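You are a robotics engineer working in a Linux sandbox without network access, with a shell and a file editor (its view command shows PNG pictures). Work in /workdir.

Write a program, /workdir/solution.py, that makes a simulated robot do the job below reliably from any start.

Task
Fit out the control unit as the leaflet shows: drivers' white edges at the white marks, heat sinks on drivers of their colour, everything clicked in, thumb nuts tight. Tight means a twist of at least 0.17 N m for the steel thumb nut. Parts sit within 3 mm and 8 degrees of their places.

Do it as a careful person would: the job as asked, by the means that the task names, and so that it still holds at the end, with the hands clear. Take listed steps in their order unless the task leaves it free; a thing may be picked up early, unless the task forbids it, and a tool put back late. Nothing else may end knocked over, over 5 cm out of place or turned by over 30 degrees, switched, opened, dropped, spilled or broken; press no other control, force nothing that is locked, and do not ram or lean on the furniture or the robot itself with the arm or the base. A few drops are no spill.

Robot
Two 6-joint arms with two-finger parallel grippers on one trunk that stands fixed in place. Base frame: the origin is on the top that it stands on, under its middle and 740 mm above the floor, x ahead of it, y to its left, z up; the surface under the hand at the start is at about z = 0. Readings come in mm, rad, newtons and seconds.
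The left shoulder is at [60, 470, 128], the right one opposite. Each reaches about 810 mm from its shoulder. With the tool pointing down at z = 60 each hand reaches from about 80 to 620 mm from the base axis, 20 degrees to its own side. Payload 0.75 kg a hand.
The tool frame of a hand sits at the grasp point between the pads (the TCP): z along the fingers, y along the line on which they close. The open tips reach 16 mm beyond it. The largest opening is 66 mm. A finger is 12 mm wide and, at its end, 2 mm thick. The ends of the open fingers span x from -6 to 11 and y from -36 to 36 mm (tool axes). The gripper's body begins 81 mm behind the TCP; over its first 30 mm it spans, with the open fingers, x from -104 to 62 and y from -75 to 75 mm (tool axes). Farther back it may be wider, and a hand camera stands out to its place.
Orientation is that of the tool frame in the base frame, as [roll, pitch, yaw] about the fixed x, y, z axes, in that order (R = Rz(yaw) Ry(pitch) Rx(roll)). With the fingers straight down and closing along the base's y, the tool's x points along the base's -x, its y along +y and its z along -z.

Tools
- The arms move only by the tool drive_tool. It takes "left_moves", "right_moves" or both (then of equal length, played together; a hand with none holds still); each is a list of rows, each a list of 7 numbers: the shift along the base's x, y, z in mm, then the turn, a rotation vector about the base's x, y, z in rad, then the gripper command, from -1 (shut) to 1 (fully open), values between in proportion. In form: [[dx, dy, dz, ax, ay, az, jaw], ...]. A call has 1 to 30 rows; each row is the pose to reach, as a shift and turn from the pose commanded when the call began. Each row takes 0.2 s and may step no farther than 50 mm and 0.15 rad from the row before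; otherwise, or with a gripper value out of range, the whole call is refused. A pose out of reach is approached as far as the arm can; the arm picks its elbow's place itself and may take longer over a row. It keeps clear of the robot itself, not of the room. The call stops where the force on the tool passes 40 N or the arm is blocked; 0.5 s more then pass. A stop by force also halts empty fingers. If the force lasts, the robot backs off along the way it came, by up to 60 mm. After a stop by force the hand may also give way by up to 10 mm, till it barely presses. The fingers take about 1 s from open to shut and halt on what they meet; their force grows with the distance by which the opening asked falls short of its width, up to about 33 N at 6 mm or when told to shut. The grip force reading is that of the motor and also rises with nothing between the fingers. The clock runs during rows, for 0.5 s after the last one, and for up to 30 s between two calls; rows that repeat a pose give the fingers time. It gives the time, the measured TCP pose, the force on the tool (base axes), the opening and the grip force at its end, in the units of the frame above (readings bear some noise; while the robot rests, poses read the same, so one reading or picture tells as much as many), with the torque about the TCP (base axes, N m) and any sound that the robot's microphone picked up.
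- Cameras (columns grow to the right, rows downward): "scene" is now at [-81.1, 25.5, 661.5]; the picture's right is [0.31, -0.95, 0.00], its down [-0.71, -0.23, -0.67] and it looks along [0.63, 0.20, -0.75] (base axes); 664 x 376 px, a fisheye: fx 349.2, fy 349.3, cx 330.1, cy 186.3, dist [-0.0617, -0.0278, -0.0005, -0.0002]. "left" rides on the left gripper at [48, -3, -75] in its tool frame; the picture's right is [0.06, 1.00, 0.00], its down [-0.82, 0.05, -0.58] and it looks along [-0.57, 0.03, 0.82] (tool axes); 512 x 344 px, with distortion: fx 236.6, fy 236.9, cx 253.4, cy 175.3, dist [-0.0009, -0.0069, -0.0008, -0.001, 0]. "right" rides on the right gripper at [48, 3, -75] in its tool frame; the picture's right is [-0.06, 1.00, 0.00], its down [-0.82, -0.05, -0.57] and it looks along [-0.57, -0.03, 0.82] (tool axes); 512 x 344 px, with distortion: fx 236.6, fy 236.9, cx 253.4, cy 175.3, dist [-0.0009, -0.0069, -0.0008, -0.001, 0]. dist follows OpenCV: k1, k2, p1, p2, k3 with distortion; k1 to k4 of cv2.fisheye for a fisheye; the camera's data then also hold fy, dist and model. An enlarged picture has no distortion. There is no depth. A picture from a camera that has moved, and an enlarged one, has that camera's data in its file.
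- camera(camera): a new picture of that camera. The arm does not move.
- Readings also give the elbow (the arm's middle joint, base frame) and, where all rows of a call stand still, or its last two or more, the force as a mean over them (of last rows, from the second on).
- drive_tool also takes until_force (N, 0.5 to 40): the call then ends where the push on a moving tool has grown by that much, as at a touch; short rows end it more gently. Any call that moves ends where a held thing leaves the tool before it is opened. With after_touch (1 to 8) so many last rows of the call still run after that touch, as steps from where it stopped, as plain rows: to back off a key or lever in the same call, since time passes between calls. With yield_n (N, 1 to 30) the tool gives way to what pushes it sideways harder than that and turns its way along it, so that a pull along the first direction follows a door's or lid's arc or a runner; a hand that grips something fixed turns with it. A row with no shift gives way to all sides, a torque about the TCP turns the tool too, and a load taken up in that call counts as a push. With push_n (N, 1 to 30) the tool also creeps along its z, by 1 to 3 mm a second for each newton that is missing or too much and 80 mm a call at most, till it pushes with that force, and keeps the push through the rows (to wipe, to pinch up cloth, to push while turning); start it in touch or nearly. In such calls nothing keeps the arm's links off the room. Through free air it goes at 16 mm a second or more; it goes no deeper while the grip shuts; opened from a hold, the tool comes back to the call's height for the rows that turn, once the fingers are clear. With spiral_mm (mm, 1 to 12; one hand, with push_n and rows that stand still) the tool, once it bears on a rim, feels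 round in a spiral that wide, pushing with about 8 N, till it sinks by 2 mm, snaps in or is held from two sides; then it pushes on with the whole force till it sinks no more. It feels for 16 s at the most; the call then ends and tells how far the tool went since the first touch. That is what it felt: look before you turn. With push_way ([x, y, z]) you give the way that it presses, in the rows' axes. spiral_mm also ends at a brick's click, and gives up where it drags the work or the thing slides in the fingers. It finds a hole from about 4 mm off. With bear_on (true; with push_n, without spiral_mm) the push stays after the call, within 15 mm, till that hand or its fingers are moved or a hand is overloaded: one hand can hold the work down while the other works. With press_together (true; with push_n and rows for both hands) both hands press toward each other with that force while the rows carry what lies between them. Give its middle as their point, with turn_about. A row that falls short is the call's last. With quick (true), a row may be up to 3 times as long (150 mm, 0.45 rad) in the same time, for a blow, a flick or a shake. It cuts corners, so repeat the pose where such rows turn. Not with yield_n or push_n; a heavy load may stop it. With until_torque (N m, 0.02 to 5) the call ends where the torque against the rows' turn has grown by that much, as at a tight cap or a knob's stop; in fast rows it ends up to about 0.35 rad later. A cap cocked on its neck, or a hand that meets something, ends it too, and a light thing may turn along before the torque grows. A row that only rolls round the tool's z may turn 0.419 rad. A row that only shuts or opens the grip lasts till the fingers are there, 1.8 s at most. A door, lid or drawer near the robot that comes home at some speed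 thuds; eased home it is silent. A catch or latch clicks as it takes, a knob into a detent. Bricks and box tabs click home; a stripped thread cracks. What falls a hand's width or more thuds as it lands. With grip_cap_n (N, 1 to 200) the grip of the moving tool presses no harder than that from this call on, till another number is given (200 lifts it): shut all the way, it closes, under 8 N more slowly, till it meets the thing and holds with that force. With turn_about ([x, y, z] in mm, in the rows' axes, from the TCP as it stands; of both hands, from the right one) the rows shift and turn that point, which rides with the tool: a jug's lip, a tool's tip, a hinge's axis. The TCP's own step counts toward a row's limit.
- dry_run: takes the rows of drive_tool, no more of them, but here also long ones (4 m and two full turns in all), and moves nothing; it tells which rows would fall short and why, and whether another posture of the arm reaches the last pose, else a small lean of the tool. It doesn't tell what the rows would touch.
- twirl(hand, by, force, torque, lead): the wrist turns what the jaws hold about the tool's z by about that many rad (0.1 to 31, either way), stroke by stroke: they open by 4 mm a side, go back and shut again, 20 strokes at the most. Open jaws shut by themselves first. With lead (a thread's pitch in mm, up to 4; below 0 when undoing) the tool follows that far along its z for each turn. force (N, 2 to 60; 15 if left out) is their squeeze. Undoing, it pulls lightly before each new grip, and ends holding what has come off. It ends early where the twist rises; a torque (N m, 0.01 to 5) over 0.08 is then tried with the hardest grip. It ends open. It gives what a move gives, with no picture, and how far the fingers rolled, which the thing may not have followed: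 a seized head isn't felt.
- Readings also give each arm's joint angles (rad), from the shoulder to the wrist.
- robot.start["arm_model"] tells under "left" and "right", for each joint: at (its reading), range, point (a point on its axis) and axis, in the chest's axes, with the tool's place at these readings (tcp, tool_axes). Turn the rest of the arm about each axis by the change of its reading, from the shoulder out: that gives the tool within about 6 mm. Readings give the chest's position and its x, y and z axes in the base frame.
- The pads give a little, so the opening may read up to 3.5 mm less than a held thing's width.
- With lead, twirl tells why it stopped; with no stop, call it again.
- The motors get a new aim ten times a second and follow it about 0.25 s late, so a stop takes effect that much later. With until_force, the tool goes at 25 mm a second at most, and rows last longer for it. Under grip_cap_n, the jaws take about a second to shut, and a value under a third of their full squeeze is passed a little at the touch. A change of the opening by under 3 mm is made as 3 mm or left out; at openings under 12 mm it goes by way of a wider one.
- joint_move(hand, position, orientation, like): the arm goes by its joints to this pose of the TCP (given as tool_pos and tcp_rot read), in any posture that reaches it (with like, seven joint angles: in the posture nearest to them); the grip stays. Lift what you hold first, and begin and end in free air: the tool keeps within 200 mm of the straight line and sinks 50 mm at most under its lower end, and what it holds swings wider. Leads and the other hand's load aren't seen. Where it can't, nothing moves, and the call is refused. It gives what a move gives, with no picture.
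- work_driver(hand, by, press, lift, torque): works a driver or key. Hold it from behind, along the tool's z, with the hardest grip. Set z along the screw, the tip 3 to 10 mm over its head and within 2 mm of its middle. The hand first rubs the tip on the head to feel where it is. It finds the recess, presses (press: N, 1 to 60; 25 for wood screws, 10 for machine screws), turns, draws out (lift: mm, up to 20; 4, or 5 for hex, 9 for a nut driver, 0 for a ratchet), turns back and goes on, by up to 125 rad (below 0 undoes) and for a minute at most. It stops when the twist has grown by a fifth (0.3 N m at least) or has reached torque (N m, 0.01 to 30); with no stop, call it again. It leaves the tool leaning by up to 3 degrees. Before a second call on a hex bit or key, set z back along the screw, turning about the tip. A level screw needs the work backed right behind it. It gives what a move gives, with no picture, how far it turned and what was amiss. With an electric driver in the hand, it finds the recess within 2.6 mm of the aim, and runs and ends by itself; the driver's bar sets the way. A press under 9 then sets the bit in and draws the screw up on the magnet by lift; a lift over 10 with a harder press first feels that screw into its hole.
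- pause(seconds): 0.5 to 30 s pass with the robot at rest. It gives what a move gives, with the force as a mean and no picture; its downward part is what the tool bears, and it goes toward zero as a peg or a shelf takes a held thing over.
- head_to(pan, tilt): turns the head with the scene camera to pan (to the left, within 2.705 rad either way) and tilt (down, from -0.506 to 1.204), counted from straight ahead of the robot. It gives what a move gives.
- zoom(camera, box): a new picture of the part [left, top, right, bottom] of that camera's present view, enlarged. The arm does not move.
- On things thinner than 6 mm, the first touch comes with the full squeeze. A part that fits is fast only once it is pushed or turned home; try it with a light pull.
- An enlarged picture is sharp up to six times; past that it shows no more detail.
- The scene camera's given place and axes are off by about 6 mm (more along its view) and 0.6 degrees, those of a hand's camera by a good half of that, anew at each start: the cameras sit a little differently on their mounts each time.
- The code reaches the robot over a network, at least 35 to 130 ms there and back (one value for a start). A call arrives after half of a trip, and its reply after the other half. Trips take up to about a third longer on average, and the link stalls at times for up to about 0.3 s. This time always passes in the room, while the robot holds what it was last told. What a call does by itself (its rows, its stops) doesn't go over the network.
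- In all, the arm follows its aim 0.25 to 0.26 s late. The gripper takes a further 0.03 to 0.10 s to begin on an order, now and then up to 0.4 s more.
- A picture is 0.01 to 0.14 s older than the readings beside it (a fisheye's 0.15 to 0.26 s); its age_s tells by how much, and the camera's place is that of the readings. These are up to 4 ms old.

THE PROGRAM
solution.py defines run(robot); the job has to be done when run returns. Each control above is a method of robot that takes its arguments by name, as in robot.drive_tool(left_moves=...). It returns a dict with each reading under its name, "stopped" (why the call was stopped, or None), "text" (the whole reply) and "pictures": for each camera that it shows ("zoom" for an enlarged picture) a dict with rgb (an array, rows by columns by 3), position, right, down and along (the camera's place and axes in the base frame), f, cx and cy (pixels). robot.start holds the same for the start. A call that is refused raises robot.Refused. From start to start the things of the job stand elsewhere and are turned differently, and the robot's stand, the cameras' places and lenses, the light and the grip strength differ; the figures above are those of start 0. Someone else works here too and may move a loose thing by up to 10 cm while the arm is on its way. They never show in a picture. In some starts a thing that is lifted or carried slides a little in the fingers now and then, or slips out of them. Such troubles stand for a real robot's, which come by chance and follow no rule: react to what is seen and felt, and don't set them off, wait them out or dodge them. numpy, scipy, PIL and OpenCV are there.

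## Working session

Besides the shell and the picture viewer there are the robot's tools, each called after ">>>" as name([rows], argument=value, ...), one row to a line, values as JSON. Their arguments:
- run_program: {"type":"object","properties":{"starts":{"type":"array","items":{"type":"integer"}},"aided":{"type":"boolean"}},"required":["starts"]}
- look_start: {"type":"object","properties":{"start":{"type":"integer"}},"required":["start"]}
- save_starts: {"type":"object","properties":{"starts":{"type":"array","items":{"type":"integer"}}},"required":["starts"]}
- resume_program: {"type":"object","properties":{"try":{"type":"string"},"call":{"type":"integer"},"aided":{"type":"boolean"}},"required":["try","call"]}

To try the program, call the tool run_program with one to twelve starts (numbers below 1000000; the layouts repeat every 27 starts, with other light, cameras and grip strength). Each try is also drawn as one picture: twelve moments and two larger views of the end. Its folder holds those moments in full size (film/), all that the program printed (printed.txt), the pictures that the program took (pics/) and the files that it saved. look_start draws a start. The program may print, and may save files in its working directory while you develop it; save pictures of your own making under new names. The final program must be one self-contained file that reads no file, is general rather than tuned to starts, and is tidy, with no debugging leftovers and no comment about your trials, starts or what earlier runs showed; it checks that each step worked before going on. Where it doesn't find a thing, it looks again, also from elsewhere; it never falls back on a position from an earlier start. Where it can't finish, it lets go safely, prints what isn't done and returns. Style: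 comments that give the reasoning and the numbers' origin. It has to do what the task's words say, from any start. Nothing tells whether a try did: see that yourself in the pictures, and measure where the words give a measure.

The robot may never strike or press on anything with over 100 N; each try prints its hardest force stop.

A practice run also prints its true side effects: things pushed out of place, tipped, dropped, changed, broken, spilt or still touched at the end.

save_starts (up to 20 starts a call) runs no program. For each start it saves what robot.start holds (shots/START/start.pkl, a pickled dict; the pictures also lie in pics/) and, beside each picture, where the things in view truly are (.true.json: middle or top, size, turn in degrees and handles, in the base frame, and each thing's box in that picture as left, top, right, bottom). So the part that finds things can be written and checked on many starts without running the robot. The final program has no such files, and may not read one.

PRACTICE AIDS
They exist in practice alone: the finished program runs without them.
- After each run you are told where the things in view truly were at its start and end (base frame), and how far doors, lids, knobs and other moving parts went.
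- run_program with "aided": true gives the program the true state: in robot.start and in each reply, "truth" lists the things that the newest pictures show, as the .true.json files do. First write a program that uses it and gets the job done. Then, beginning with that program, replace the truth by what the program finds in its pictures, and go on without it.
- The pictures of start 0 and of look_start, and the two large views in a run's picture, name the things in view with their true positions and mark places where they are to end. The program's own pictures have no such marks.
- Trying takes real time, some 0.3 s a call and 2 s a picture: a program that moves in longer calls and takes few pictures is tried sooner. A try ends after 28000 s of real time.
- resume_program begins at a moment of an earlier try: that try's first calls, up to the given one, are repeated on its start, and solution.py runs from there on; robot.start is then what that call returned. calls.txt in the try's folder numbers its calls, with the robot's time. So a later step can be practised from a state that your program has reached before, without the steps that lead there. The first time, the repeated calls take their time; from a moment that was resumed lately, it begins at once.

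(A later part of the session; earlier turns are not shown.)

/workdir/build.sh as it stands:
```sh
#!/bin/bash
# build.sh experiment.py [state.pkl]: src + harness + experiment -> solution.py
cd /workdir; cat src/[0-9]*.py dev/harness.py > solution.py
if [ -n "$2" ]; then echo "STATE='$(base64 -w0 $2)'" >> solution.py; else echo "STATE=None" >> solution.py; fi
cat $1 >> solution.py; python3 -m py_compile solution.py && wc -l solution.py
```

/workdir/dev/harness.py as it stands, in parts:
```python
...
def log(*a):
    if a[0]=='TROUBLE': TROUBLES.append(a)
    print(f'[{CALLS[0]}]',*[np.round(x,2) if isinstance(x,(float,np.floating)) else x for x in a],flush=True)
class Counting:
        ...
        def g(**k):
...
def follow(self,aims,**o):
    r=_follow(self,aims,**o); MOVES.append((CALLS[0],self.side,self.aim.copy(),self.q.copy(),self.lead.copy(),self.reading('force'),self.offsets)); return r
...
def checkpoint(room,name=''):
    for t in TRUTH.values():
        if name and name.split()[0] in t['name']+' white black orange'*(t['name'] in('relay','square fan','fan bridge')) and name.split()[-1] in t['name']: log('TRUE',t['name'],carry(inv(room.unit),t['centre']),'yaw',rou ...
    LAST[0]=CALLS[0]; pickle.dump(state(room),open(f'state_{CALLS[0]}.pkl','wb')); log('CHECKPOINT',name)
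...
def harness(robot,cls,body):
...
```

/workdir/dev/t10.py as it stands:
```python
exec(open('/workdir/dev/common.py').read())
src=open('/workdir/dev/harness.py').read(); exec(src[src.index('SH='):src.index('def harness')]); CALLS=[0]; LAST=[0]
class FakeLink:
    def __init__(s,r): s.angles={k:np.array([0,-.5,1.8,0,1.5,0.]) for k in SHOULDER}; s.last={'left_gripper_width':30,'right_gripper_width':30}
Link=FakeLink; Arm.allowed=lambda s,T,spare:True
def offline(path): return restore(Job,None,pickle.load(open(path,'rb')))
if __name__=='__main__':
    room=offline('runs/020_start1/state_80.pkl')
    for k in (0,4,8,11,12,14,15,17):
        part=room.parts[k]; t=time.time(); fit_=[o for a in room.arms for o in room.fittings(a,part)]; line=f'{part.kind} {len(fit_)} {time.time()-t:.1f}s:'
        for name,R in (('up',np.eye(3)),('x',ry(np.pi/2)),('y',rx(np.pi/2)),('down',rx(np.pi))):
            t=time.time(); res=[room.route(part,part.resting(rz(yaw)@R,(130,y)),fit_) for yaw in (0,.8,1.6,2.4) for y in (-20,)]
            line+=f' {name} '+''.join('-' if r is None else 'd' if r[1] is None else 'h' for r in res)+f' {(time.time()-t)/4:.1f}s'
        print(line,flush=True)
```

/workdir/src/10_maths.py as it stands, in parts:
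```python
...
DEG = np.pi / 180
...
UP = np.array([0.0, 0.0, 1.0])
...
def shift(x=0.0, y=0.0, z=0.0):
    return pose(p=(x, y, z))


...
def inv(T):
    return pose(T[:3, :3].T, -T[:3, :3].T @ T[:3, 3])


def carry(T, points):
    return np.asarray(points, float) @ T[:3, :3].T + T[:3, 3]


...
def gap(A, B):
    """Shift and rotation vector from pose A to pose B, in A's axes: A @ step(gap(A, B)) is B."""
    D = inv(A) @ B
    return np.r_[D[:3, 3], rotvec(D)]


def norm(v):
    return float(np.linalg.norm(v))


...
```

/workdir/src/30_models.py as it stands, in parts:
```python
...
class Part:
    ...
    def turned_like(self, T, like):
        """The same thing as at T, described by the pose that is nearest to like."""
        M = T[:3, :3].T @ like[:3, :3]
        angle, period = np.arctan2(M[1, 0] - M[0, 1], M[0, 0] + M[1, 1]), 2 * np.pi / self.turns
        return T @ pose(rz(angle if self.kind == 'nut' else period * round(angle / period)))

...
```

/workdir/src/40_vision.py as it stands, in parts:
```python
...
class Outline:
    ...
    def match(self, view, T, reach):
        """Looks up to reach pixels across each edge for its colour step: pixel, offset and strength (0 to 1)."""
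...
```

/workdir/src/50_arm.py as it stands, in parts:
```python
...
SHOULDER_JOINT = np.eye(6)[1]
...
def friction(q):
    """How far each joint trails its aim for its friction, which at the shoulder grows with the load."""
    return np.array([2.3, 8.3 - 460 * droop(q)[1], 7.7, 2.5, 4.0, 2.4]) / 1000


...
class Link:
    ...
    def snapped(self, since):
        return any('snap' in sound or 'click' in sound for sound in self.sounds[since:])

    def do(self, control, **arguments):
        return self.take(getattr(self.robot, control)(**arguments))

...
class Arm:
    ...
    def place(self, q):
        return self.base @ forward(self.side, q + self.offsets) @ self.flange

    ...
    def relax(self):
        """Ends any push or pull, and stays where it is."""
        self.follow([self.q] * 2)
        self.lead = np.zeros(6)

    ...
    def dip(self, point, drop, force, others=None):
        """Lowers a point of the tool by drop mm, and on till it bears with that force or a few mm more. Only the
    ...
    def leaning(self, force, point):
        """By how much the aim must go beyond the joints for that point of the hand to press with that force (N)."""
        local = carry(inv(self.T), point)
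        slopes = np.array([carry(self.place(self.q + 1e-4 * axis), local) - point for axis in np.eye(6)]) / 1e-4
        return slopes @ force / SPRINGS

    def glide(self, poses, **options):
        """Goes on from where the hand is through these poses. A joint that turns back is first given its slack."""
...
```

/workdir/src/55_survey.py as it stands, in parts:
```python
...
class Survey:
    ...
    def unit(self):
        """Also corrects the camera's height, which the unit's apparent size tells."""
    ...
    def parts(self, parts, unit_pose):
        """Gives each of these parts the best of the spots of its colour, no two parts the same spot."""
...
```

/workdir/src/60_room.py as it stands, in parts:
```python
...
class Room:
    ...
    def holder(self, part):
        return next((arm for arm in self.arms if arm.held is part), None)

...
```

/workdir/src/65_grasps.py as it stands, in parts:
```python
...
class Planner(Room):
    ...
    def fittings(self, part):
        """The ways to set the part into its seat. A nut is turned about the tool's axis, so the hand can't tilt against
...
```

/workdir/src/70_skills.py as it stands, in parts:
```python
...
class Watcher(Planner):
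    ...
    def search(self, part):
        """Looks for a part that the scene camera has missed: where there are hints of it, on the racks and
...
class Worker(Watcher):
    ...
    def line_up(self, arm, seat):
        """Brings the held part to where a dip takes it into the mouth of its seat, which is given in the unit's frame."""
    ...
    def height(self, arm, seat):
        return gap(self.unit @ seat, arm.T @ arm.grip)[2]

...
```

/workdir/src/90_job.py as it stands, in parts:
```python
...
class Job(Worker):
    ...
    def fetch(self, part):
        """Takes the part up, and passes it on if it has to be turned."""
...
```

```bash
cd /workdir && cat > dev/t20.py <<'E'
# t20 runprefix : where the part really was in the hand, from where the hand stood once it had snapped in (tool frame: true - believed)
exec(open('/workdir/dev/t10.py').read().split("if __name__")[0])
import re
for run in sorted(glob.glob(f'/workdir/runs/{sys.argv[1]}*')):
    D=pickle.load(open(run+'/dev.pkl','rb')); M={m[0]:m for m in D['moves']}; V=D['views']
    room=offline(sorted(glob.glob(run+'/state_*.pkl'),key=lambda f:int(f.split('_')[-1][:-4]))[0]); lastH=None; sp=False
    for l in open(run+'/printed.txt'):
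        m=re.match(r'\[(\d+)\]\s+(.*)',l)
        if not m: continue
        c,t=int(m[1]),m[2]
        if t.startswith('miss'): first=None; sp=False
        if t.startswith('SPIRAL') or 'sank and' in t: sp=True
        if t.startswith('height'):
            lastH=c; first=first or c
            if not sp: stall=c
        if t.startswith("sounds ['snap"):
            before=[v for v in V if v['call']<=first][-1]; k=[i for i,v in enumerate(V) if v['call']>c][0]
            if k+1>=len(V) or before['held'] is None: continue
            part=room.parts[before['held']]; arm=room.arms[before['side']=='right']; grip=V[k]['grip']; u0,u1=V[k]['unit'],V[k+1]['unit']
            if len(sys.argv)>2 and not re.search(sys.argv[2],part.name): continue
            def off(call,u):
                T=arm.place(M[call][3]); P=T@grip; pin=(0,0,-part.rim); S=part.turned_like(u@part.seat,P)
                d=carry(S,pin)-carry(P,pin); x=unit(T[:3,0]*[1,1,0]); return np.array([d@x,d@np.cross(-UP,x),d[2]])
            tilt=np.degrees(np.arctan2(grip[0,2],-grip[2,2])); drag=carry(u1,part.seat[:3,3])-carry(u0,part.seat[:3,3])
            print(run[-7:],c,part.name.ljust(13),before['side'][0],'tilt %3.0f'%tilt,'err',np.round(off(lastH,u1),1),'aimed',np.round(off(stall,u0),1),'drag %.1f'%norm(drag[:2]),'SP' if sp else '')
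E
python3 dev/t20.py 050 "fuse|relay|block"; python3 dev/t20.py 050 "driver" | head -16
```

```text
start12 850 blue fuse     l tilt  -1 err [-0.8  0.2 -1. ] aimed [-0.1  0.  -5.6] drag 2.7 SP
start12 1061 green block   l tilt  -1 err [ 0.  -0.2 -0.1] aimed [ 0.2  0.1 -0.2] drag 0.4 
start12 1128 orange block  l tilt   0 err [ 0.8 -0.2 -0. ] aimed [ 1.4 -0.5 -6.5] drag 0.2 SP
start13 744 red fuse      l tilt  -0 err [-0.9  0.3  0. ] aimed [ 0.6 -0.2 -5.3] drag 9.1 SP
start13 969 blue fuse     l tilt  -1 err [ 0.4  0.3 -0.4] aimed [ 0.6  0.  -5.3] drag 1.4 SP
start13 1142 yellow fuse   l tilt  -2 err [ 0.4 -0.  -0.3] aimed [ 1.   0.  -4.7] drag 2.1 SP
start13 1441 green block   l tilt  -0 err [ 0.   0.1 -0.4] aimed [-0.   0.  -0.5] drag 0.1 
_start3 732 blue fuse     l tilt  -6 err [ 0.9 -0.1  0.3] aimed [ 0.5  0.1 -4.4] drag 5.8 SP
_start3 886 white relay   l tilt   1 err [ 0.5  0.9 -0.5] aimed [ 0.7 -0.1 -6. ] drag 3.1 SP
_start3 951 green block   l tilt  -1 err [ 0.2  0.6 -0.5] aimed [ 0.2  0.6 -6.8] drag 0.8 SP
_start3 1004 orange block  l tilt   0 err [ 1.7 -0.7 -0.1] aimed [-0.4 -0.1 -6.2] drag 2.1 SP
_start5 569 red fuse      l tilt  -2 err [-0.5  0.1 -0.9] aimed [-1.2  0.4 -5.9] drag 3.7 SP
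_start5 846 blue fuse     l tilt  -2 err [ 0.1  0.3 -0.3] aimed [-0.5  0.1 -5.2] drag 3.6 SP
_start5 938 yellow fuse   l tilt  -1 err [0.2 0.1 0.1] aimed [-0.   0.  -4.5] drag 1.7 SP
_start5 1070 green block   l tilt   0 err [0.  0.1 0.2] aimed [-0.  -0.1  0.1] drag 0.1 
_start5 1122 orange block  l tilt   2 err [ 0.5 -0.1  0.3] aimed [0.5 0.2 0.4] drag 0.3 
start12 193 red driver    l tilt   1 err [ 0.7 -0.3  0.5] aimed [ 0.4 -0.5  0.2] drag 0.4 
start12 311 green driver  l tilt  23 err [ 0.2 -0.3  0.1] aimed [ 0.9  0.2 -5.3] drag 0.3 SP
start12 343 blue driver   l tilt   0 err [-0.5 -0.2 -0.9] aimed [-0.6  0.2 -0.9] drag 0.4 
start12 489 purple driver l tilt  25 err [-0.2  0.1 -0.6] aimed [-0.2  0.4 -0.8] drag 0.2 
start13 112 red driver    l tilt   6 err [ 0.1 -0.1 -0.3] aimed [ 0.1 -0.1 -0.2] drag 0.1 
start13 245 green driver  l tilt   3 err [ 0.5 -0.2  0.9] aimed [ 0.4 -0.1  0.8] drag 0.2 
start13 553 purple driver l tilt -16 err [-2.1 -0.   1.1] aimed [-2.3  0.   0.9] drag 0.2 
_start3 183 red driver    l tilt   6 err [0.  0.4 0.7] aimed [ 0.7  0.3 -4.4] drag 1.9 SP
_start3 216 green driver  l tilt  -0 err [-0.4 -0.  -0.5] aimed [-0.1 -0.2 -0.4] drag 0.4 
_start3 250 blue driver   l tilt   5 err [-0.6  0.1 -1.1] aimed [-0.1  0.1 -1. ] drag 0.5 
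_start3 414 purple driver l tilt   7 err [ 0.  -0.1 -0.3] aimed [ 0.3 -0.1 -0.3] drag 0.3 
_start5 105 red driver    l tilt  -1 err [-0.9  0.3  0.2] aimed [-0.7 -0.8 -5.9] drag 0.7 SP
_start5 221 green driver  l tilt  -1 err [-0.8  0.  -1.2] aimed [-0.8  0.  -1.1] drag 0.0 
_start5 255 blue driver   l tilt  -0 err [-0.2 -0.2 -1.8] aimed [-0.1 -0.1 -1.7] drag 0.1 
```

```bash
cd /workdir && cat > dev/x_rock.py <<'E'
LIMIT[0]=900
def rock(arm,point,force,sideways,twist=0):
    at=carry(arm.T,point); base=arm.q+SHOULDER_JOINT*friction(arm.q)+arm.leaning(-UP*force,at)
    ks=np.arange(1,17)
    arm.follow([base+min(k/3,1,(17-k)/3)*(arm.leaning(sideways*np.array([np.cos(k*1.05),np.sin(k*1.05),0]),at)+np.eye(6)[5]*twist*np.sin(k*1.7)) for k in ks]+[base]*2)
def body(room):
    part=room.parts[PART]
    if not room.holder(part):
        while not room.holder(part): room.fetch(part)
        room.link.do('pause',seconds=.5); checkpoint(room,'held')
    arm=room.holder(part)
    o=[o for o in room.fittings(part) if o.arm is arm and o.grasp.number==arm.grasp.number][0]; seat=inv(room.unit)@o.T
    rng=np.random.default_rng(1)
    for sideways,twist in TRIALS:
        off=np.r_[rng.uniform(-.5,.5),rng.uniform(-1,1),0]
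        u=room.unit; room.line_up(arm,seat@shift(*off)); point=arm.grip[:3,3]; g=lambda: gap(room.unit@seat,arm.T@arm.grip)/[1,1,1,DEG,DEG,DEG]
        arm.dip(point,max(room.height(arm,seat)-part.rim,0),4); hs=[g()]
        for force in (5,8):
            if room.height(arm,seat)>3: rock(arm,point,force,sideways,twist); hs.append(g())
        log('TRIAL',sideways,twist,'drag before %.1f'%norm(gap(u,room.unit)[:2]),' > '.join(' '.join('%.1f'%x for x in h[:5]) for h in hs))
        if room.link.snapped(0): break
        arm.relax(); s=arm.T; arm.glide([shift(z=z)@s for z in (2,5,9,15,25)])
    print(' '*2500)
def run(robot): harness(robot,Job,body)
E
(echo "PART=8; TRIALS=[(1,0),(2,0),(0,.04),(3,0),(1.5,.03),(1,0),(2,0),(0,.04),(3,0),(1.5,.03)]"; cat dev/x_rock.py) > /tmp/x.py; ./build.sh /tmp/x.py runs/050_start5/state_505.pkl
```

```text
2297 solution.py
```

>>> resume_program(try="050_start5", call=505)

```text
start 5: the program ran to its end; ended at 1099 s after 221 calls; force stops 0; side effects: cu fuse0 is still touched; picture: runs/051_start5/film.png
truly, at the start (base frame, mm): control unit middle [336.0, 94.0, 47.0], turned -91.0 degrees; fan bridge middle [459.0, 385.0, 7.0], turned -95.0 degrees; red motor driver middle [226.0, 267.0, 7.0], turned -163.0 degrees; green motor driver middle [200.0, 322.0, 7.0], turned 93.0 degrees; blue motor driver middle [192.0, 127.0, 7.0], turned -135.0 degrees; purple motor driver middle [146.0, 365.0, 7.0], turned 47.0 degrees; red heat sink middle [395.0, 276.0, 7.0], turned -70.0 degrees; green heat sink middle [354.0, 232.0, 7.0], turned 40.0 degrees; red blade fuse middle [428.0, -140.0, 3.0], turned 62.0 degrees; blue blade fuse middle [481.0, -21.0, 3.0], turned 119.0 degrees; yellow blade fuse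 middle [359.0, -188.0, 3.0], turned -68.0 degrees; relay middle [194.0, 35.0, 7.0], turned -75.0 degrees; green terminal block middle [339.0, -83.0, 6.0], turned 55.0 degrees; orange terminal block middle [147.0, -13.0, 6.0], turned 94.0 degrees; steel thumb nut middle [424.0, -75.0, 7.0], turned 110.0 degrees; steel thumb nut middle [336.0, -254.0, 7.0], turned -6.0 degrees
truly, at the end (base frame, mm): control unit middle [329.0, 108.0, 47.0], turned -90.0 degrees; fan bridge middle [459.0, 385.0, 7.0], turned -95.0 degrees; red motor driver middle [351.0, 162.0, 52.0], turned -89.0 degrees; red heat sink middle [352.0, 162.0, 65.0], turned 91.0 degrees; green heat sink middle [352.0, 126.0, 65.0], turned 92.0 degrees; red blade fuse middle [298.0, 178.0, 84.0], turned -91.0 degrees; blue blade fuse middle [481.0, -21.0, 3.0], turned 119.0 degrees; relay middle [194.0, 35.0, 7.0], turned -75.0 degrees; green terminal block middle [339.0, -83.0, 6.0], turned 55.0 degrees; orange terminal block middle [147.0, -13.0, 6.0], turned 94.0 degrees; steel thumb nut middle [424.0, -75.0, 7.0], turned 110.0 degrees; steel thumb nut middle [336.0, -254.0, 7.0], turned -6.0 degrees; square fan middle [492.0, 187.0, 8.0], turned 159.0 degrees; driver rack middle [269.0, 365.0, 6.0], turned -90.0 degrees; fuse rack middle [269.0, -170.0, 7.0], turned -90.0 degrees; control unit leaflet middle [650.0, 41.0, 133.0], turned -84.0 degrees
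                                                                                                                                                                                                                                                                                                                                                                                                                                                                                                                                                                                                                                                                                                                                                                                                                                                                                                                                                                                                                                                                                                                                                                                                                                                                                                                                                                                                                                                                                                                                                                                                                                                                                                                                                                                                                                                                                                                                                                                                                                                                                                                                                                                                                                                                                                                                                                                                                                                                                                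                                                        
[726] END real 450.35 cpu 16.34 sim 1098.7
```

```bash
cd /workdir; grep -hE "TRIAL|CHECK|EXC|HEARD" runs/051*/printed.txt | cut -c1-200
```

```text
[545] CHECKPOINT held
[558] TRIAL 1 0 drag before 0.9 -0.6 0.8 5.8 0.1 0.1 > -0.5 0.8 5.2 0.2 -0.1 > -0.4 0.8 4.7 0.4 -0.1
[575] TRIAL 2 0 drag before 0.4 -0.1 0.3 5.7 -0.1 0.1 > 0.4 0.2 4.1 -0.1 0.1 > 0.4 0.4 3.6 0.0 0.0
[588] TRIAL 0 0.04 drag before 4.8 -0.1 -1.2 6.0 -0.2 0.4 > -0.1 -1.3 5.5 -0.1 0.2 > -0.1 -0.9 5.3 -0.2 0.0
[604] TRIAL 3 0 drag before 0.3 0.1 -0.1 6.1 0.0 -0.6 > 2.4 -2.1 4.0 0.2 -1.3 > 2.6 -1.0 3.4 0.3 -1.4
[634] TRIAL 1.5 0.03 drag before 3.4 -0.2 -1.2 7.2 -0.4 0.6 > 0.1 0.0 5.4 -0.3 0.5 > 0.0 0.1 4.7 -0.4 0.4
[649] TRIAL 1 0 drag before 0.8 -0.3 -0.3 5.8 -0.1 -0.2 > -0.4 -0.2 5.0 0.1 -0.5 > -0.4 0.1 4.1 0.2 -0.8
[670] TRIAL 2 0 drag before 1.7 -0.2 -0.1 6.7 0.2 -0.3 > -0.3 0.1 5.1 0.3 -0.5 > -0.3 -0.3 4.1 0.5 -0.7
[687] TRIAL 0 0.04 drag before 4.1 -1.1 0.1 6.4 -0.3 0.3 > -1.4 0.1 5.1 -0.3 0.1 > -1.4 0.2 4.6 -0.3 -0.3
[709] TRIAL 3 0 drag before 0.8 -0.2 -0.4 6.7 -0.6 0.4 > 4.2 -3.0 5.1 -0.6 -0.5 > 9.2 -6.7 3.5 -0.7 -1.3
[724] TRIAL 1.5 0.03 drag before 1.5 -0.7 -1.5 6.3 0.1 0.0 > -0.4 -0.9 5.0 0.3 -0.1 > -0.4 -0.4 4.5 0.6 -0.2
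```

```bash
cd /workdir && ls && wc -l src/* && ls runs | tail -8
```

```text
__pycache__
build.sh
dev
lg.sh
m.png
m2.png
pics
runs
seq.sh
shots
show_truth.py
solution.py
src
start0
    88 src/10_maths.py
   117 src/20_solids.py
   202 src/30_models.py
   164 src/40_vision.py
   133 src/45_search.py
   352 src/50_arm.py
   142 src/55_survey.py
   206 src/60_room.py
   179 src/65_grasps.py
   509 src/70_skills.py
   110 src/90_job.py
  2202 total
047_start1
048_start1
049_start1
050_start12
050_start13
050_start3
050_start5
051_start5
```

```bash
cd /workdir && cat src/70_skills.py
```

```text
# ------------------------------------------------------------------ seeing, taking and fitting a part

GOOD = 0.45     # least share of its edges that a thing must show to count as seen; true fits show 0.6 to 0.9
NUT_OPENING = 32
NUT_TWIST = 0.17 + 0.025 + 0.03     # N m: the task's twist, the roll joint's own friction and the reading's noise


class Watcher(Planner):
    """Looks at things from close by, with the hands' cameras."""

    def near(self, point, distance, but=None):
        return [(shape, T) for shape, T in self.bodies(but) if shape.distance(carry(inv(T), [point]))[0] < distance]

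    def see_loose(self, arm, part, spread, place=None):
        """Finds a loose part within so many mm of where it is thought to be, or of that place."""
        middle = carry(part.T, part.shape.middle) if place is None else place
        view, hand = arm.look(middle, part.shape.radius + spread + 4), arm.bodies()
        for shape, T in self.racks.items():
            if spread > 15 and nearest(middle[None], [(shape, T)]) < 40:
                others = [(p.shape, p.T) for p in self.parts if p.T is not None and not p.fitted]
                found = fit(view, shape, T, stiffness([6, 6, 1.5, 0.3, 0.3, 2], T[:3, :3]), 6, others + hand, hand)
                log('  rack', found.score, found.count, gap(T, found.T))
                if found.score > GOOD and found.count > 60:
                    self.racks[shape] = flat(*found.T[:2, 3], yaw_of(found.T))
        known, spot = self.near(middle, 100 + spread, but=part), spot_under(middle, self.unit)
        propped = nearest(middle[None], known, 200) < part.shape.radius + max(spread - 20, 5)
        best, standing = None, [(UNIT, self.unit), (LEAFLET, self.leaflet), *self.fitted(), *self.racks.items()]
        for guesses in ([part.T], part.usual_poses(spot), part.any_poses(spot))[spread > 15:]:
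            if best and best.score > (0.68 if propped else 0.55):
                break
            sigmas = [4, 4, 4, 12, 12, 12] if propped or best else [4, 4, 1.5, *[0.1 if part.kind == 'nut' else 1] * 2, 10]
            found = locate(view, part.shape, guesses, spread, sigmas, known, hand, tries=4 + len(guesses) // 30, edges=propped)
            for _ in range(2):
                found.T = fit(view, part.shape, found.T, stiffness(sigmas, found.T[:3, :3]), 1.0, known + hand, hand).T
            still = fit(view, part.shape, found.T, stiffness([0.1] * 6), 0.1, known + hand, hand)
            # A few edges can fit by chance, and nothing lies inside the table or another thing, pins aside.
            points = carry(found.T, part.shape.edge_at[part.shape.edge_at[:, 2] >= 0])
            found.score = still.score * (still.count > 70 and min(points[:, 2].min() + 3, nearest(points, standing)) > -4.5)
            log('  see', part.name, len(guesses), found.score, found.share, carry(found.T, part.shape.middle), 'moved', carry(found.T, part.shape.middle) - middle,
                'tilt', np.arccos(np.abs(found.T[2, :3]).max()) / DEG)
            if best is None or found.score > best.score + 0.04:
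                best = found
        if best.score < GOOD or best.share < 0.08:
            return False
        part.T = best.T if part.T is None else part.turned_like(best.T, part.T)
        return True

    def inspect(self, part, place, spread):
        """Goes and looks for the part within so many mm of a place."""
        place = spot_under(place, self.unit) + [0, 0, 8]
        for arm in sorted(self.arms, key=lambda arm: norm(place - SHOULDER[arm.side])):
            for q in self.viewpoints(arm, place, 140 + part.shape.radius + spread, 1) if arm.held is None else ():
                self.park(self.other(arm))
                arm.open_to(66)
                self.travel(arm, q)
                arm.follow([q] * 3)
                return self.see_loose(arm, part, spread, place)
        return False

    def search(self, part):
        """Looks for a part that the scene camera has missed: where there are hints of it, on the racks and
        the unit, where it shows badly, and at last all over the table."""
        places = [(hint, 45) for hint in part.hints]
        for shape, T in [*self.racks.items(), (UNIT, self.unit)]:
            places += [(carry(T, (x, 0, 0)), 60) for x in (0, 80, -80)]
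        grid = [np.array([x, y, 0.0]) for x in range(0, 601, 150) for y in range(-600, 601, 150)]
        last = part.hints[0] if part.hints else np.zeros(3)
        places += [(place, 90) for place in sorted(grid, key=lambda place: norm(place - last)) if nearest(place[None], self.fixed) > 0]
        if not any(self.inspect(part, place, spread) for place, spread in places):
            raise Trouble(f'the {part.name} is nowhere to be seen')

    def see_held(self, arm, view=None):
        """Finds how the part sits between the fingers. It may have slid along the pads and turned about the line between them."""
        part, T, hand = arm.held, arm.T, arm.bodies()[:1]
        view = view or arm.look(carry(T @ arm.grip, part.shape.corners), 10)
        expected, known = T @ arm.taken, self.near(T[:3, 3], 150) + hand
        if part.kind == 'nut':
            # Its knurls blur its size, so the picture only tells its direction. On the tool's axis, that gives its depth.
            found = fit(view, part.shape, expected, stiffness([0.05, 0.05, 3, 0.1, 0.1, 0.1]), 2.0, known, hand)
            log('  held nut', found.score, found.count, gap(expected, found.T))
            if found.score < 0.2 or (arm.grip is not arm.taken and norm(gap(T @ arm.grip, found.T)[:3]) > 1.3):
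                arm.grasp = arm.grasp._replace(cost=CARRY_ONLY)
            arm.grip = inv(T) @ found.T
            return
        prior = stiffness([1.5, 0.7, 0.8, 1.5, 3, 1.5], arm.taken[:3, :3])

        def turned(angle):
            return T @ shift(*TIP) @ pose(ry(angle * DEG)) @ shift(*-TIP) @ arm.taken

        # Seen from one side, a pose that is turned and nearer fits almost as well as the true one. So each look
        # starts afresh from the grip as it was taken, and another grip has to fit clearly better.
        best = fit(view, part.shape, expected, prior, 1.2, known, hand)
        log('  held', part.name, best.score, best.count, gap(inv(arm.taken), inv(best.T) @ T) / [1, 1, 1, DEG, DEG, DEG], 'opening', arm.opening)
        before = fit(view, part.shape, T @ arm.grip, stiffness([0.03] * 6), 0.1, known, hand)
        log('   before', before.score)
        if arm.grip is not arm.taken and before.score > best.score - 0.03:
            best = before
        if best.score < 0.6:
            fits = [fit(view, part.shape, turned(a), prior / 4, 2.5, known, hand, expected) for a in (0, -7, 7)]
            fits.append(locate(view, part.shape, [turned(a) for a in range(-40, 41, 8)], 8, [3, 3, 3, 6, 6, 6], known, hand, level=False))
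            again = max((fit(view, part.shape, found.T, prior, 1.0, known, hand) for found in fits), key=lambda f: f.score)
            log('  held again', again.score, again.count, gap(inv(arm.taken), inv(again.T) @ T) / [1, 1, 1, DEG, DEG, DEG])
            if again.score > max(best.score + 0.15, 0.5) and again.count > 0.6 * best.count:
                best = again
                arm.hold(part, arm.grasp, part.turned_like(inv(T) @ best.T, arm.taken))
        arm.grip = part.turned_like(inv(T) @ best.T, arm.taken) if best.score > 0.25 else arm.taken

    def see_unit(self, arm, view):
        """Finds the unit from the piece of it in the view."""
        expected, hand = flat(*self.unit[:2, 3], yaw_of(self.unit)), arm.bodies()
        found = fit(view, UNIT, self.unit, stiffness([3, 3, 0.7, 0.2, 0.2, 1]), 2.5, self.fitted() + hand, hand, expected, 1000)
        if found.score < 0.55:
            again = fit(view, UNIT, self.unit, stiffness([8, 8, 2, 0.5, 0.5, 3]), 8, self.fitted() + hand, hand, expected, 1000)
            self.unit = max(found, again, key=lambda f: f.score).T
            found = fit(view, UNIT, self.unit, stiffness([3, 3, 0.7, 0.2, 0.2, 1]), 2.5, self.fitted() + hand, hand, flat(*self.unit[:2, 3], yaw_of(self.unit)), 1000)
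        log('  unit', found.score, found.count, gap(self.unit, found.T) / [1, 1, 1, DEG, DEG, DEG], 'z', found.T[2, 3])
        if found.score < 0.35:
            raise Lost('the unit is not where it was')
        self.unit = found.T

    def see_seated(self, arm, part, seat):
        """The pose of a part that was let go of in its seat, or None if it isn't near there."""
        view = arm.look(carry(self.unit @ seat, part.shape.corners), 16)
        self.see_unit(arm, view)
        hand = arm.bodies()
        others = [(UNIT, self.unit), *self.fitted(), *hand]
        lean = min(5 * DEG, 3 / part.shape.radius)
        starts = [shift(z=height) for height in (0, 2.5, part.rim)] + [shift(z=1) @ pose(R(side * lean)) for R in (rx, ry) for side in SIDES]
        fits = [fit(view, part.shape, self.unit @ seat @ start, stiffness([1, 1, 1.5, 3, 3, 3]), 1.5, others, hand) for start in starts]
        # Seen from one side, other poses fit nearly as well as the true one; they have to fit clearly better than the seat.
        found = max(fits, key=lambda f: f.score + 0.08 * (f is fits[0]))
        log('   seated scores', np.array([f.score for f in fits]))
        log('  seated', part.name, found.score, found.count, gap(self.unit @ seat, found.T) / [1, 1, 1, DEG, DEG, DEG])
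        return found.T if found.score > 0.4 else None

    def nut_height(self, arm, part):
        """How far above the bridge a nut stands on its stud."""
        view = arm.look(carry(self.unit @ part.seat, (0, 0, NUT_TOP)), 45)
        self.see_unit(arm, view)
        seat, hand = self.unit @ part.seat, arm.bodies()
        found = max((fit(view, part.shape, seat @ shift(z=height), stiffness([0.2, 0.2, 3, 0.1, 0.1, 0.1]), 1.5,
                         [(UNIT, self.unit), *self.fitted(), *hand], hand) for height in (0, 3, 6)), key=lambda f: f.score)
        log('  nut height', found.score, gap(seat, found.T))
        if found.score < 0.2:
            part.on_stud = False
            raise Lost(f'the {part.name} is not on its stud')
        return gap(seat, found.T)[2]


class Worker(Watcher):
    """Handles the parts."""

    def close_on(self, arm, part, T, grasp, look):
        """Brings the open fingers round the part at T and shuts them. look() gives its pose from close by."""
        # The tips stop 6 mm short of the part's nearest corner for the last look.
        short = TIP[2] - carry(inv(grasp.T), part.shape.corners[np.linalg.norm(part.shape.corners - grasp.T[:3, 3], axis=1) < 50])[:, 2].min(initial=0) + 6
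        for _ in range(3):
            way = (T @ grasp.T)[:3, 2]
            arm.settle(pulled_back(T @ grasp.T, short), way)
            T = look()
            miss = gap(arm.T @ shift(*TIP), pulled_back(T @ grasp.T, short) @ shift(*TIP))
            if norm(miss[:2]) < 3.0 and norm(miss[3:5]) < 4 * DEG and abs(miss[5]) < 6 * DEG:
                break
        target, opening = T @ grasp.T, arm.opening

        def to_go():
            return (carry(target, TIP) - carry(arm.T, TIP)) @ way

        arm.trim(target, way, TIP, 15, 0.7)
        for spare in (3.0, 0.3):
            arm.steer(target, way, TIP, max(to_go() - spare, 0))
        if to_go() > 1.2:
            arm.steer(target, way, TIP, min(to_go(), 3))
        arm.trim(target, way, TIP, 15, 1.3)
        log('  at part', gap(T @ grasp.T, arm.T) / [1, 1, 1, DEG, DEG, DEG], arm.reading('force'))
        if to_go() > 2.5:
            self.let_go(arm, opening, -way)
            raise Trouble(f'the fingers do not get round the {part.name}')
        arm.open_to(0)
        log('  shut', arm.opening, arm.reading('gripper_force'), gap(T @ grasp.T, arm.T) / [1, 1, 1, DEG, DEG, DEG])
        # The pads give by up to 3.5 mm.
        if not max(grasp.width - (4.5 if grasp.cost < ASIDE_ONLY else 12), 1.5) < arm.opening < grasp.width + 2:
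            shut = arm.opening
            self.let_go(arm, opening, -way)
            raise Trouble(f'the fingers shut to {shut} mm on the {part.name}')
        arm.hold(part, grasp, inv(arm.T) @ T)

    def approach(self, option, part):
        """Goes to where the option begins and looks at the part. Tells whether the option is still good."""
        arm, grasp = option.arm, option.grasp
        part.T = option.T
        self.park(self.other(arm))
        arm.open_to(min(option.opening + 20, 66))
        self.travel(arm, arm.solve(arm.within_reach(pulled_back(part.T @ grasp.T, 45))))
        arm.follow([arm.aim] * 2)
        if not self.see_loose(arm, part, 25):
            raise Lost(f'the {part.name} is not where it was')
        again = self.options(arm, part, [part.T], [grasp], 8)
        return bool(again) and again[0].cost < option.cost + 4 and norm(gap(option.T, part.T)[3:]) < 20 * DEG

    def take(self, option, part):
        arm = option.arm

        def look():
            if not self.see_loose(arm, part, 4):
                raise Lost(f'the {part.name} is not where it was')
            return part.T

        part.failures[arm.side, option.grasp.number] += 1
        arm.open_to(option.opening)
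        self.close_on(arm, part, part.T, option.grasp, look)
        if part.kind == 'nut' and option.grasp.cost < CARRY_ONLY:
            self.centre(arm)
        start = arm.T
        arm.glide([shift(z=z) @ start for z in (2, 5, 9, 15, 25)])
        part.failures[arm.side, option.grasp.number] -= 1
        self.see_held(arm)

    def roll_room(self, arm, angles, opening, bodies):
        """The least room that the hand has at these angles of its roll joint."""
        return min(min(self.clearance(arm, np.r_[arm.q[:5], angle], opening, bodies)) for angle in angles)

    def centre(self, arm):
        """Grips a nut that stands on the table again, a quarter turn on. That pushes it onto the axis of the wrist."""
        part, bodies, start, depth = arm.held, self.bodies(), arm.aim, arm.grip[2, 3]
        turns = [turn for turn in (np.pi / 2, -np.pi / 2) if abs(start[5] + turn) < HIGHEST[5]]
        turn = max(turns, key=lambda turn: self.roll_room(arm, start[5] + np.linspace(0, turn, 7), NUT_OPENING, bodies))
        if self.roll_room(arm, start[5] + np.linspace(0, turn, 7), NUT_OPENING, bodies) < 0.5:
            arm.grasp = arm.grasp._replace(cost=CARRY_ONLY)
            return
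        arm.open_to(NUT_OPENING)
        arm.roll_to(start[5] + turn)
        arm.open_to(0)
        arm.hold(part, arm.grasp, pose(arm.grip[:3, :3], (-arm.flange[0, 3], 0, depth)))

    def let_go(self, arm, opening, way):
        """Opens the fingers and draws them off along way."""
        arm.held = None
        arm.open_to(opening)
        start = arm.T
        arm.glide([shift(*way * d) @ start for d in (2, 5, 9, 15, 25, 40, 40)])
        arm.rested()

    def lay_down(self, option):
        arm, part = option.arm, option.arm.held

        def target(height):
            return shift(z=height) @ option.T @ inv(arm.grip)

        def lowest():
            return min(carry(arm.T @ arm.grip, part.shape.corners)[:, 2].min(), carry(arm.T, hand_points(round(arm.opening))[0])[:, 2].min())

        self.park(self.other(arm))
        self.travel(arm, arm.solve(arm.within_reach(target(30))))
        arm.settle(target(10), -UP)
        self.see_held(arm)
        for spare in (3, 0):
            start = arm.T
            arm.glide([shift(z=-d * max(lowest() - spare, 0)) @ start for d in (0.5, 1)])
        part.T = part.resting(option.T[:3, :3], carry(arm.T @ arm.grip, part.shape.middle) * [1, 1, 0])
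        self.let_go(arm, option.opening, UP)

    def hand_over(self, giver, meeting, option):
        """The other hand takes the part from the giver at the meeting pose, by the option's grasp."""
        part, taker, grasp = giver.held, option.arm, option.grasp
        error = EYE     # the two arms' calibrations differ by a little

        def look(spread):
            nonlocal error
            giver.check(self.link.last)
            expected = error @ giver.T @ giver.grip
            view, own = taker.look(carry(expected, part.shape.middle), part.shape.radius + spread + 8), taker.bodies()
            theirs, held = giver.bodies()
            found = fit(view, theirs[0], error @ theirs[1], stiffness([spread] * 3 + [0.5] * 3), spread, [(part.shape, expected), *own], own)
            log('  giver', found.score, found.count, gap(error @ theirs[1], found.T) / [1, 1, 1, DEG, DEG, DEG])
            if found.score > 0.35:
                error = found.T @ inv(theirs[1])
            hands = [(theirs[0], error @ theirs[1]), *own]
            found = fit(view, part.shape, error @ held[1], stiffness([1, 1, 1, 1.5, 1.5, 1.5]), 2, hands, hands)
            log('  given', found.score, found.count, gap(error @ held[1], found.T) / [1, 1, 1, DEG, DEG, DEG])
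            if found.score < 0.3:
                raise Trouble(f'the {taker.side} hand does not see the {part.name}')
            return found.T

        self.park(taker)
        self.travel(giver, giver.solve(meeting @ inv(giver.grip)))
        giver.follow([giver.aim] * 3)
        self.see_held(giver)
        taker.open_to(max(grasp.width + 12, 15))
        T = giver.T @ giver.grip
        self.travel(taker, taker.solve(pulled_back(T @ grasp.T, 55)))
        taker.follow([taker.aim] * 2)
        self.close_on(taker, part, look(6), grasp, lambda: look(2))
        self.let_go(giver, giver.grasp.width + 12, -giver.T[:3, 2])
        taker.glide([pulled_back(taker.T, d) for d in (5, 15, 30)])
        self.see_held(taker)

    def line_up(self, arm, seat):
        """Brings the held part to where a dip takes it into the mouth of its seat, which is given in the unit's frame."""
        part, mouth = arm.held, max(arm.held.rim - 1, 0)

        def target(height):
            return self.unit @ shift(z=height) @ seat @ inv(arm.grip)

        def miss():
            q = arm.dipped(arm.q, arm.grip[:3, 3], carry(self.unit @ seat, (0, 0, mouth))[2])
            log('  miss', gap(self.unit @ shift(z=mouth) @ seat, arm.place(q) @ arm.grip) / [1, 1, 1, DEG, DEG, DEG], self.height(arm, seat) - part.rim)
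            return gap(self.unit @ shift(z=mouth) @ seat, arm.place(q) @ arm.grip)

        self.park(self.other(arm))
        self.travel(arm, arm.solve(arm.within_reach(target(part.rim + 33))))
        for turn in range(5):
            off = miss()
            if not turn or norm(off[:2]) > 3.5 or norm(off[3:5]) > (1 + 0.5 * turn) * DEG or self.height(arm, seat) < part.rim + 2:
                level = carry(self.unit @ seat, (0, 0, part.rim + 7))[2]
                arm.settle(arm.place(arm.dipped(arm.solve(target(mouth)), arm.grip[:3, 3], level)), -UP)
            arm.trim(target(mouth), -UP, arm.grip[:3, 3], part.shape.radius, 0.35 if turn else 1, self.height(arm, seat) - mouth)
            view = arm.look(carry(self.unit @ seat, [(0, 0, 0), (0, 0, part.rim + 20)]), part.shape.radius + 16)
            self.see_unit(arm, view)
            self.see_held(arm, view)
            if not self.still_fits(arm, seat):
                raise Trouble(f'the {part.name} has slid in the fingers')
            off = miss()
            if norm(off[:2]) + abs(off[5]) * part.shape.radius < 0.8 and norm(off[3:5]) < (1.5 + 0.5 * turn) * DEG:
                return

    def still_fits(self, arm, seat):
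        """Whether the part can be set in as it is now held; the last 2.5 mm can be pressed afterwards."""
        height = arm.held.rim if arm.held.kind == 'nut' else 2.5
        return arm.grasp.cost < CARRY_ONLY and self.options(arm, arm.held, [self.unit @ shift(z=height) @ seat],
                                                            [arm.grasp._replace(T=inv(arm.grip))], arm.held.rim + 5.5 - height)

    def press(self, arm, point, forces):
        """Presses down with that point of the tool, harder step by step, until something snaps."""
        heard = len(self.link.sounds)
        for force in forces:
            try:
                arm.follow([arm.q + SHOULDER_JOINT * friction(arm.q) + arm.leaning(-UP * force, carry(arm.T, point))] * 3)
            except Stopped:
                break
            log('    press', force, arm.reading('force'), carry(arm.T, TIP))
            if self.link.snapped(heard) or norm(arm.reading('force')) > 35:
                break

    def height(self, arm, seat):
        return gap(self.unit @ seat, arm.T @ arm.grip)[2]

    def feel_in(self, arm, seat):
        """Lowers the part past the rim of its seat, and feels round for the way in if it bears on the rim."""
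        heard, rim, point = len(self.link.sounds), arm.held.rim, arm.grip[:3, 3]
        sinking = 1.1 if arm.held.kind == 'nut' else 2.2        # a nut meets its thread 3 mm down, the others go deeper

        def outside():
            log('  height', gap(self.unit @ seat, arm.T @ arm.grip) / [1, 1, 1, DEG, DEG, DEG], arm.reading('force'))
            return rim and self.height(arm, seat) > rim - sinking and not self.link.snapped(heard)

        arm.dip(point, max(self.height(arm, seat) - rim, 0), 4)
        if outside() or not rim:
            arm.dip(point, 0, 6)
        if outside():
            self.press(arm, point, (8,))
        if outside():
            arm.relax()
            try:
                log('SPIRAL', arm.follow([arm.aim] * 2, push_n=8, spiral_mm=3, push_way=[0, 0, -1])['text'][:300].split('left_tool')[0])
            except Stopped:
                pass
        return not outside()

    def click_in(self, option, seat):
        arm, part, heard = option.arm, option.arm.held, len(self.link.sounds)
        self.feel_in(arm, seat)
        if not self.link.snapped(heard):
            self.press(arm, arm.grip[:3, 3], (8, 13, 18, 22, 26, 30))
        arm.relax()
        log('  height', gap(self.unit @ seat, arm.T @ arm.grip) / [1, 1, 1, DEG, DEG, DEG], arm.reading('force'))
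        part.T = self.unit @ seat
        self.let_go(arm, option.opening, UP)
        log('  sounds', self.link.sounds[heard:])
        self.finish(arm, part, seat, heard)

    def finish(self, arm, part, seat, heard):
        """Checks a part that was let go of in its seat, and presses it home if it has not clicked or is not level."""
        for turn in range(4):
            T, clicked = self.see_seated(arm, part, seat), self.link.snapped(heard)
            part.T = self.unit @ seat if T is None else T
            off = gap(self.unit @ seat, part.T)
            if clicked and T is not None and norm(off[:3]) < (2, 2.5, 3, 3)[turn] and norm(off[3:]) < (4.5, 6, 8, 8)[turn] * DEG:
                part.fitted = True
                return
            pokes = [o for a in self.arms for o in self.options(a, part, [self.unit @ seat], pokes_of(part, off[3:]), 12)]
            if turn == 3 or not pokes or norm(off[:2]) > 2.5 or off[2] > max(part.rim - 1, 3.5):
                break
            arm = self.poke(min(pokes, key=lambda o: o.cost + 5 * (o.arm is not arm)), off[2], 14 if clicked else 30)
        raise Trouble(f'the {part.name} has not clicked in')

    def poke(self, option, height, force):
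        """Presses down, with the shut fingertips, a part that stands so much too high."""
        arm, target = option.arm, shift(z=height) @ option.T @ option.grasp.T

        def drop():
            return (carry(arm.T, TIP) - carry(target, TIP))[2]

        self.park(self.other(arm))
        self.travel(arm, arm.solve(arm.within_reach(shift(z=30) @ target)))
        arm.open_to(0)
        arm.settle(shift(z=8) @ target, -UP)
        arm.trim(target, -UP, TIP, 5, 0.5, drop())
        arm.dip(TIP, drop(), 5)
        self.press(arm, TIP, range(8, force + 3, 6))
        arm.relax()
        self.let_go(arm, 0, UP)
        arm.open_to(36)
        return arm

    def set_on_studs(self, option, seat):
        arm, part = option.arm, option.arm.held
        self.feel_in(arm, seat)
        for _ in range(5):
            arm.steer(self.unit @ seat @ inv(arm.grip), -UP, arm.grip[:3, 3], np.clip(self.height(arm, seat) + 1, 0, 5))
            log('  height', gap(self.unit @ seat, arm.T @ arm.grip) / [1, 1, 1, DEG, DEG, DEG], arm.reading('force'))
        self.press(arm, arm.grip[:3, 3], (4, 8))
        arm.relax()
        part.T = self.unit @ seat
        self.let_go(arm, option.opening, UP)
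        T = self.see_seated(arm, part, seat)
        if T is None or np.abs(carry(inv(part.T) @ T, part.shape.corners) - part.shape.corners).max() > 3:
            part.T = part.T if T is None else T
            raise Trouble(f'the {part.name} has not gone down on the studs')
        part.fitted = True

    def screw_on(self, option, seat):
        arm, part = option.arm, option.arm.held
        if not self.feel_in(arm, seat):
            raise Trouble(f'the {part.name} does not go onto its stud')
        arm.held, part.T, part.on_stud = None, None, True
        self.tighten(arm, part)

    def reach_for(self, part):
        """Takes hold again of a nut that is on its stud, and tells with which arm."""
        option = self.fittings(part)[0]
        arm, seat = option.arm, inv(self.unit) @ option.T
        self.park(self.other(arm))
        arm.open_to(NUT_OPENING + 6)
        point, level = TIP * [0, 0, 1], carry(option.T, (0, 0, 6.5))[2]
        for height in (45, 20):
            target = self.unit @ seat @ option.grasp.T
            above = arm.dipped(arm.solve(target), point, level + height)
            if height > 20:
                self.travel(arm, above)
            arm.come_in(arm.place(above), -UP)
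            self.see_unit(arm, arm.look(target[:3, 3], 45))
        arm.trim(self.unit @ seat @ option.grasp.T, -UP, point, 15, 0.7, carry(arm.T, point)[2] - level)
        arm.dip(point, carry(arm.T, point)[2] - level, 0)
        arm.open_to(0)
        return arm

    def tighten(self, arm, part):
        """Runs the nut down with the roll joint alone, while the other joints stay stuck where they are. Strokes of
        three quarters of a turn, or of one where there is no room, make each grip square to the last: so the
        fingers keep the hand centred. The pads slip at about 0.25 N m, and that is the twist the nut gets."""
        def tips():
            return carry(inv(self.unit @ part.seat) @ arm.T, TIP)[2]

        def twist(angle, **options):
            return -arm.T[:3, 2] @ arm.roll_to(angle, **options)[f'{arm.side}_ft_torque']

        def tight():
            # The nut keeps the highest twist; two readings of it guard against their noise.
            return len(twists) > 1 and np.mean(sorted(twists)[-2:]) > NUT_TWIST

        opening, around = NUT_OPENING + 6, [(LEAFLET, self.leaflet), (HAND_BODY, self.other(arm).T)]
        strokes = [(-2.5, 1.5 * np.pi - 2.5)] + [(arm.q[5] + a, arm.q[5] + a + np.pi / 2) for a in np.linspace(-np.pi / 2, 0, 5)]
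        first, last = max(strokes, key=lambda s: min(self.roll_room(arm, np.linspace(s[0], s[1] + 0.6, 20), opening, around), 6)
                          - 9 * (s[0] < -2.8 or s[1] > 2.3))
        twists = []
        arm.relax()
        # Its M6 thread goes 1 mm a turn and has 6 mm to go.
        for _ in range(round(9 * 2 * np.pi / (last - first))):
            if not arm.rests or not 19 < arm.opening < 26:
                break
            # Unless the hand leans on it, the nut draws the light unit up off the table or turns it.
            arm.dip(TIP, 0, 4, arm.aim)
            try:
                twist(max(last, arm.aim[5]), until_torque=0.15)
            except Stopped as stop:
                if 'torque' not in str(stop):
                    raise
                arm.dip(TIP, 0, 5)
                while len(twists) < 3 or (len(twists) < 6 and not tight()):
                    twists.append(twist(arm.aim[5] + 0.1))
                log('  twists', np.array(twists), tips())
                break
            log('  stroke', tips(), carry(inv(self.unit @ part.seat) @ arm.T, [0, 0, 16])[:2], arm.q[5], arm.opening)
            arm.follow([np.where(SHOULDER_JOINT, arm.q, arm.aim)] * 2)
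            arm.open_to(opening)
            # The tips go back up the nut's side, clear of the bridge. While the shoulder sticks, more is asked of it.
            extra = 0
            for _ in range(6):
                before = tips()
                if not 5 < before < 9.5:
                    arm.dip(TIP, before - 7 + np.copysign(extra, before - 7), 0, arm.aim)
                    extra = extra + 2 if abs(tips() - before) < 1 else 0
            arm.roll_to(first)
            arm.open_to(0)
        arm.relax()
        self.let_go(arm, opening, UP)
        part.fitted = self.nut_height(arm, part) < 2.5 and tight()
```

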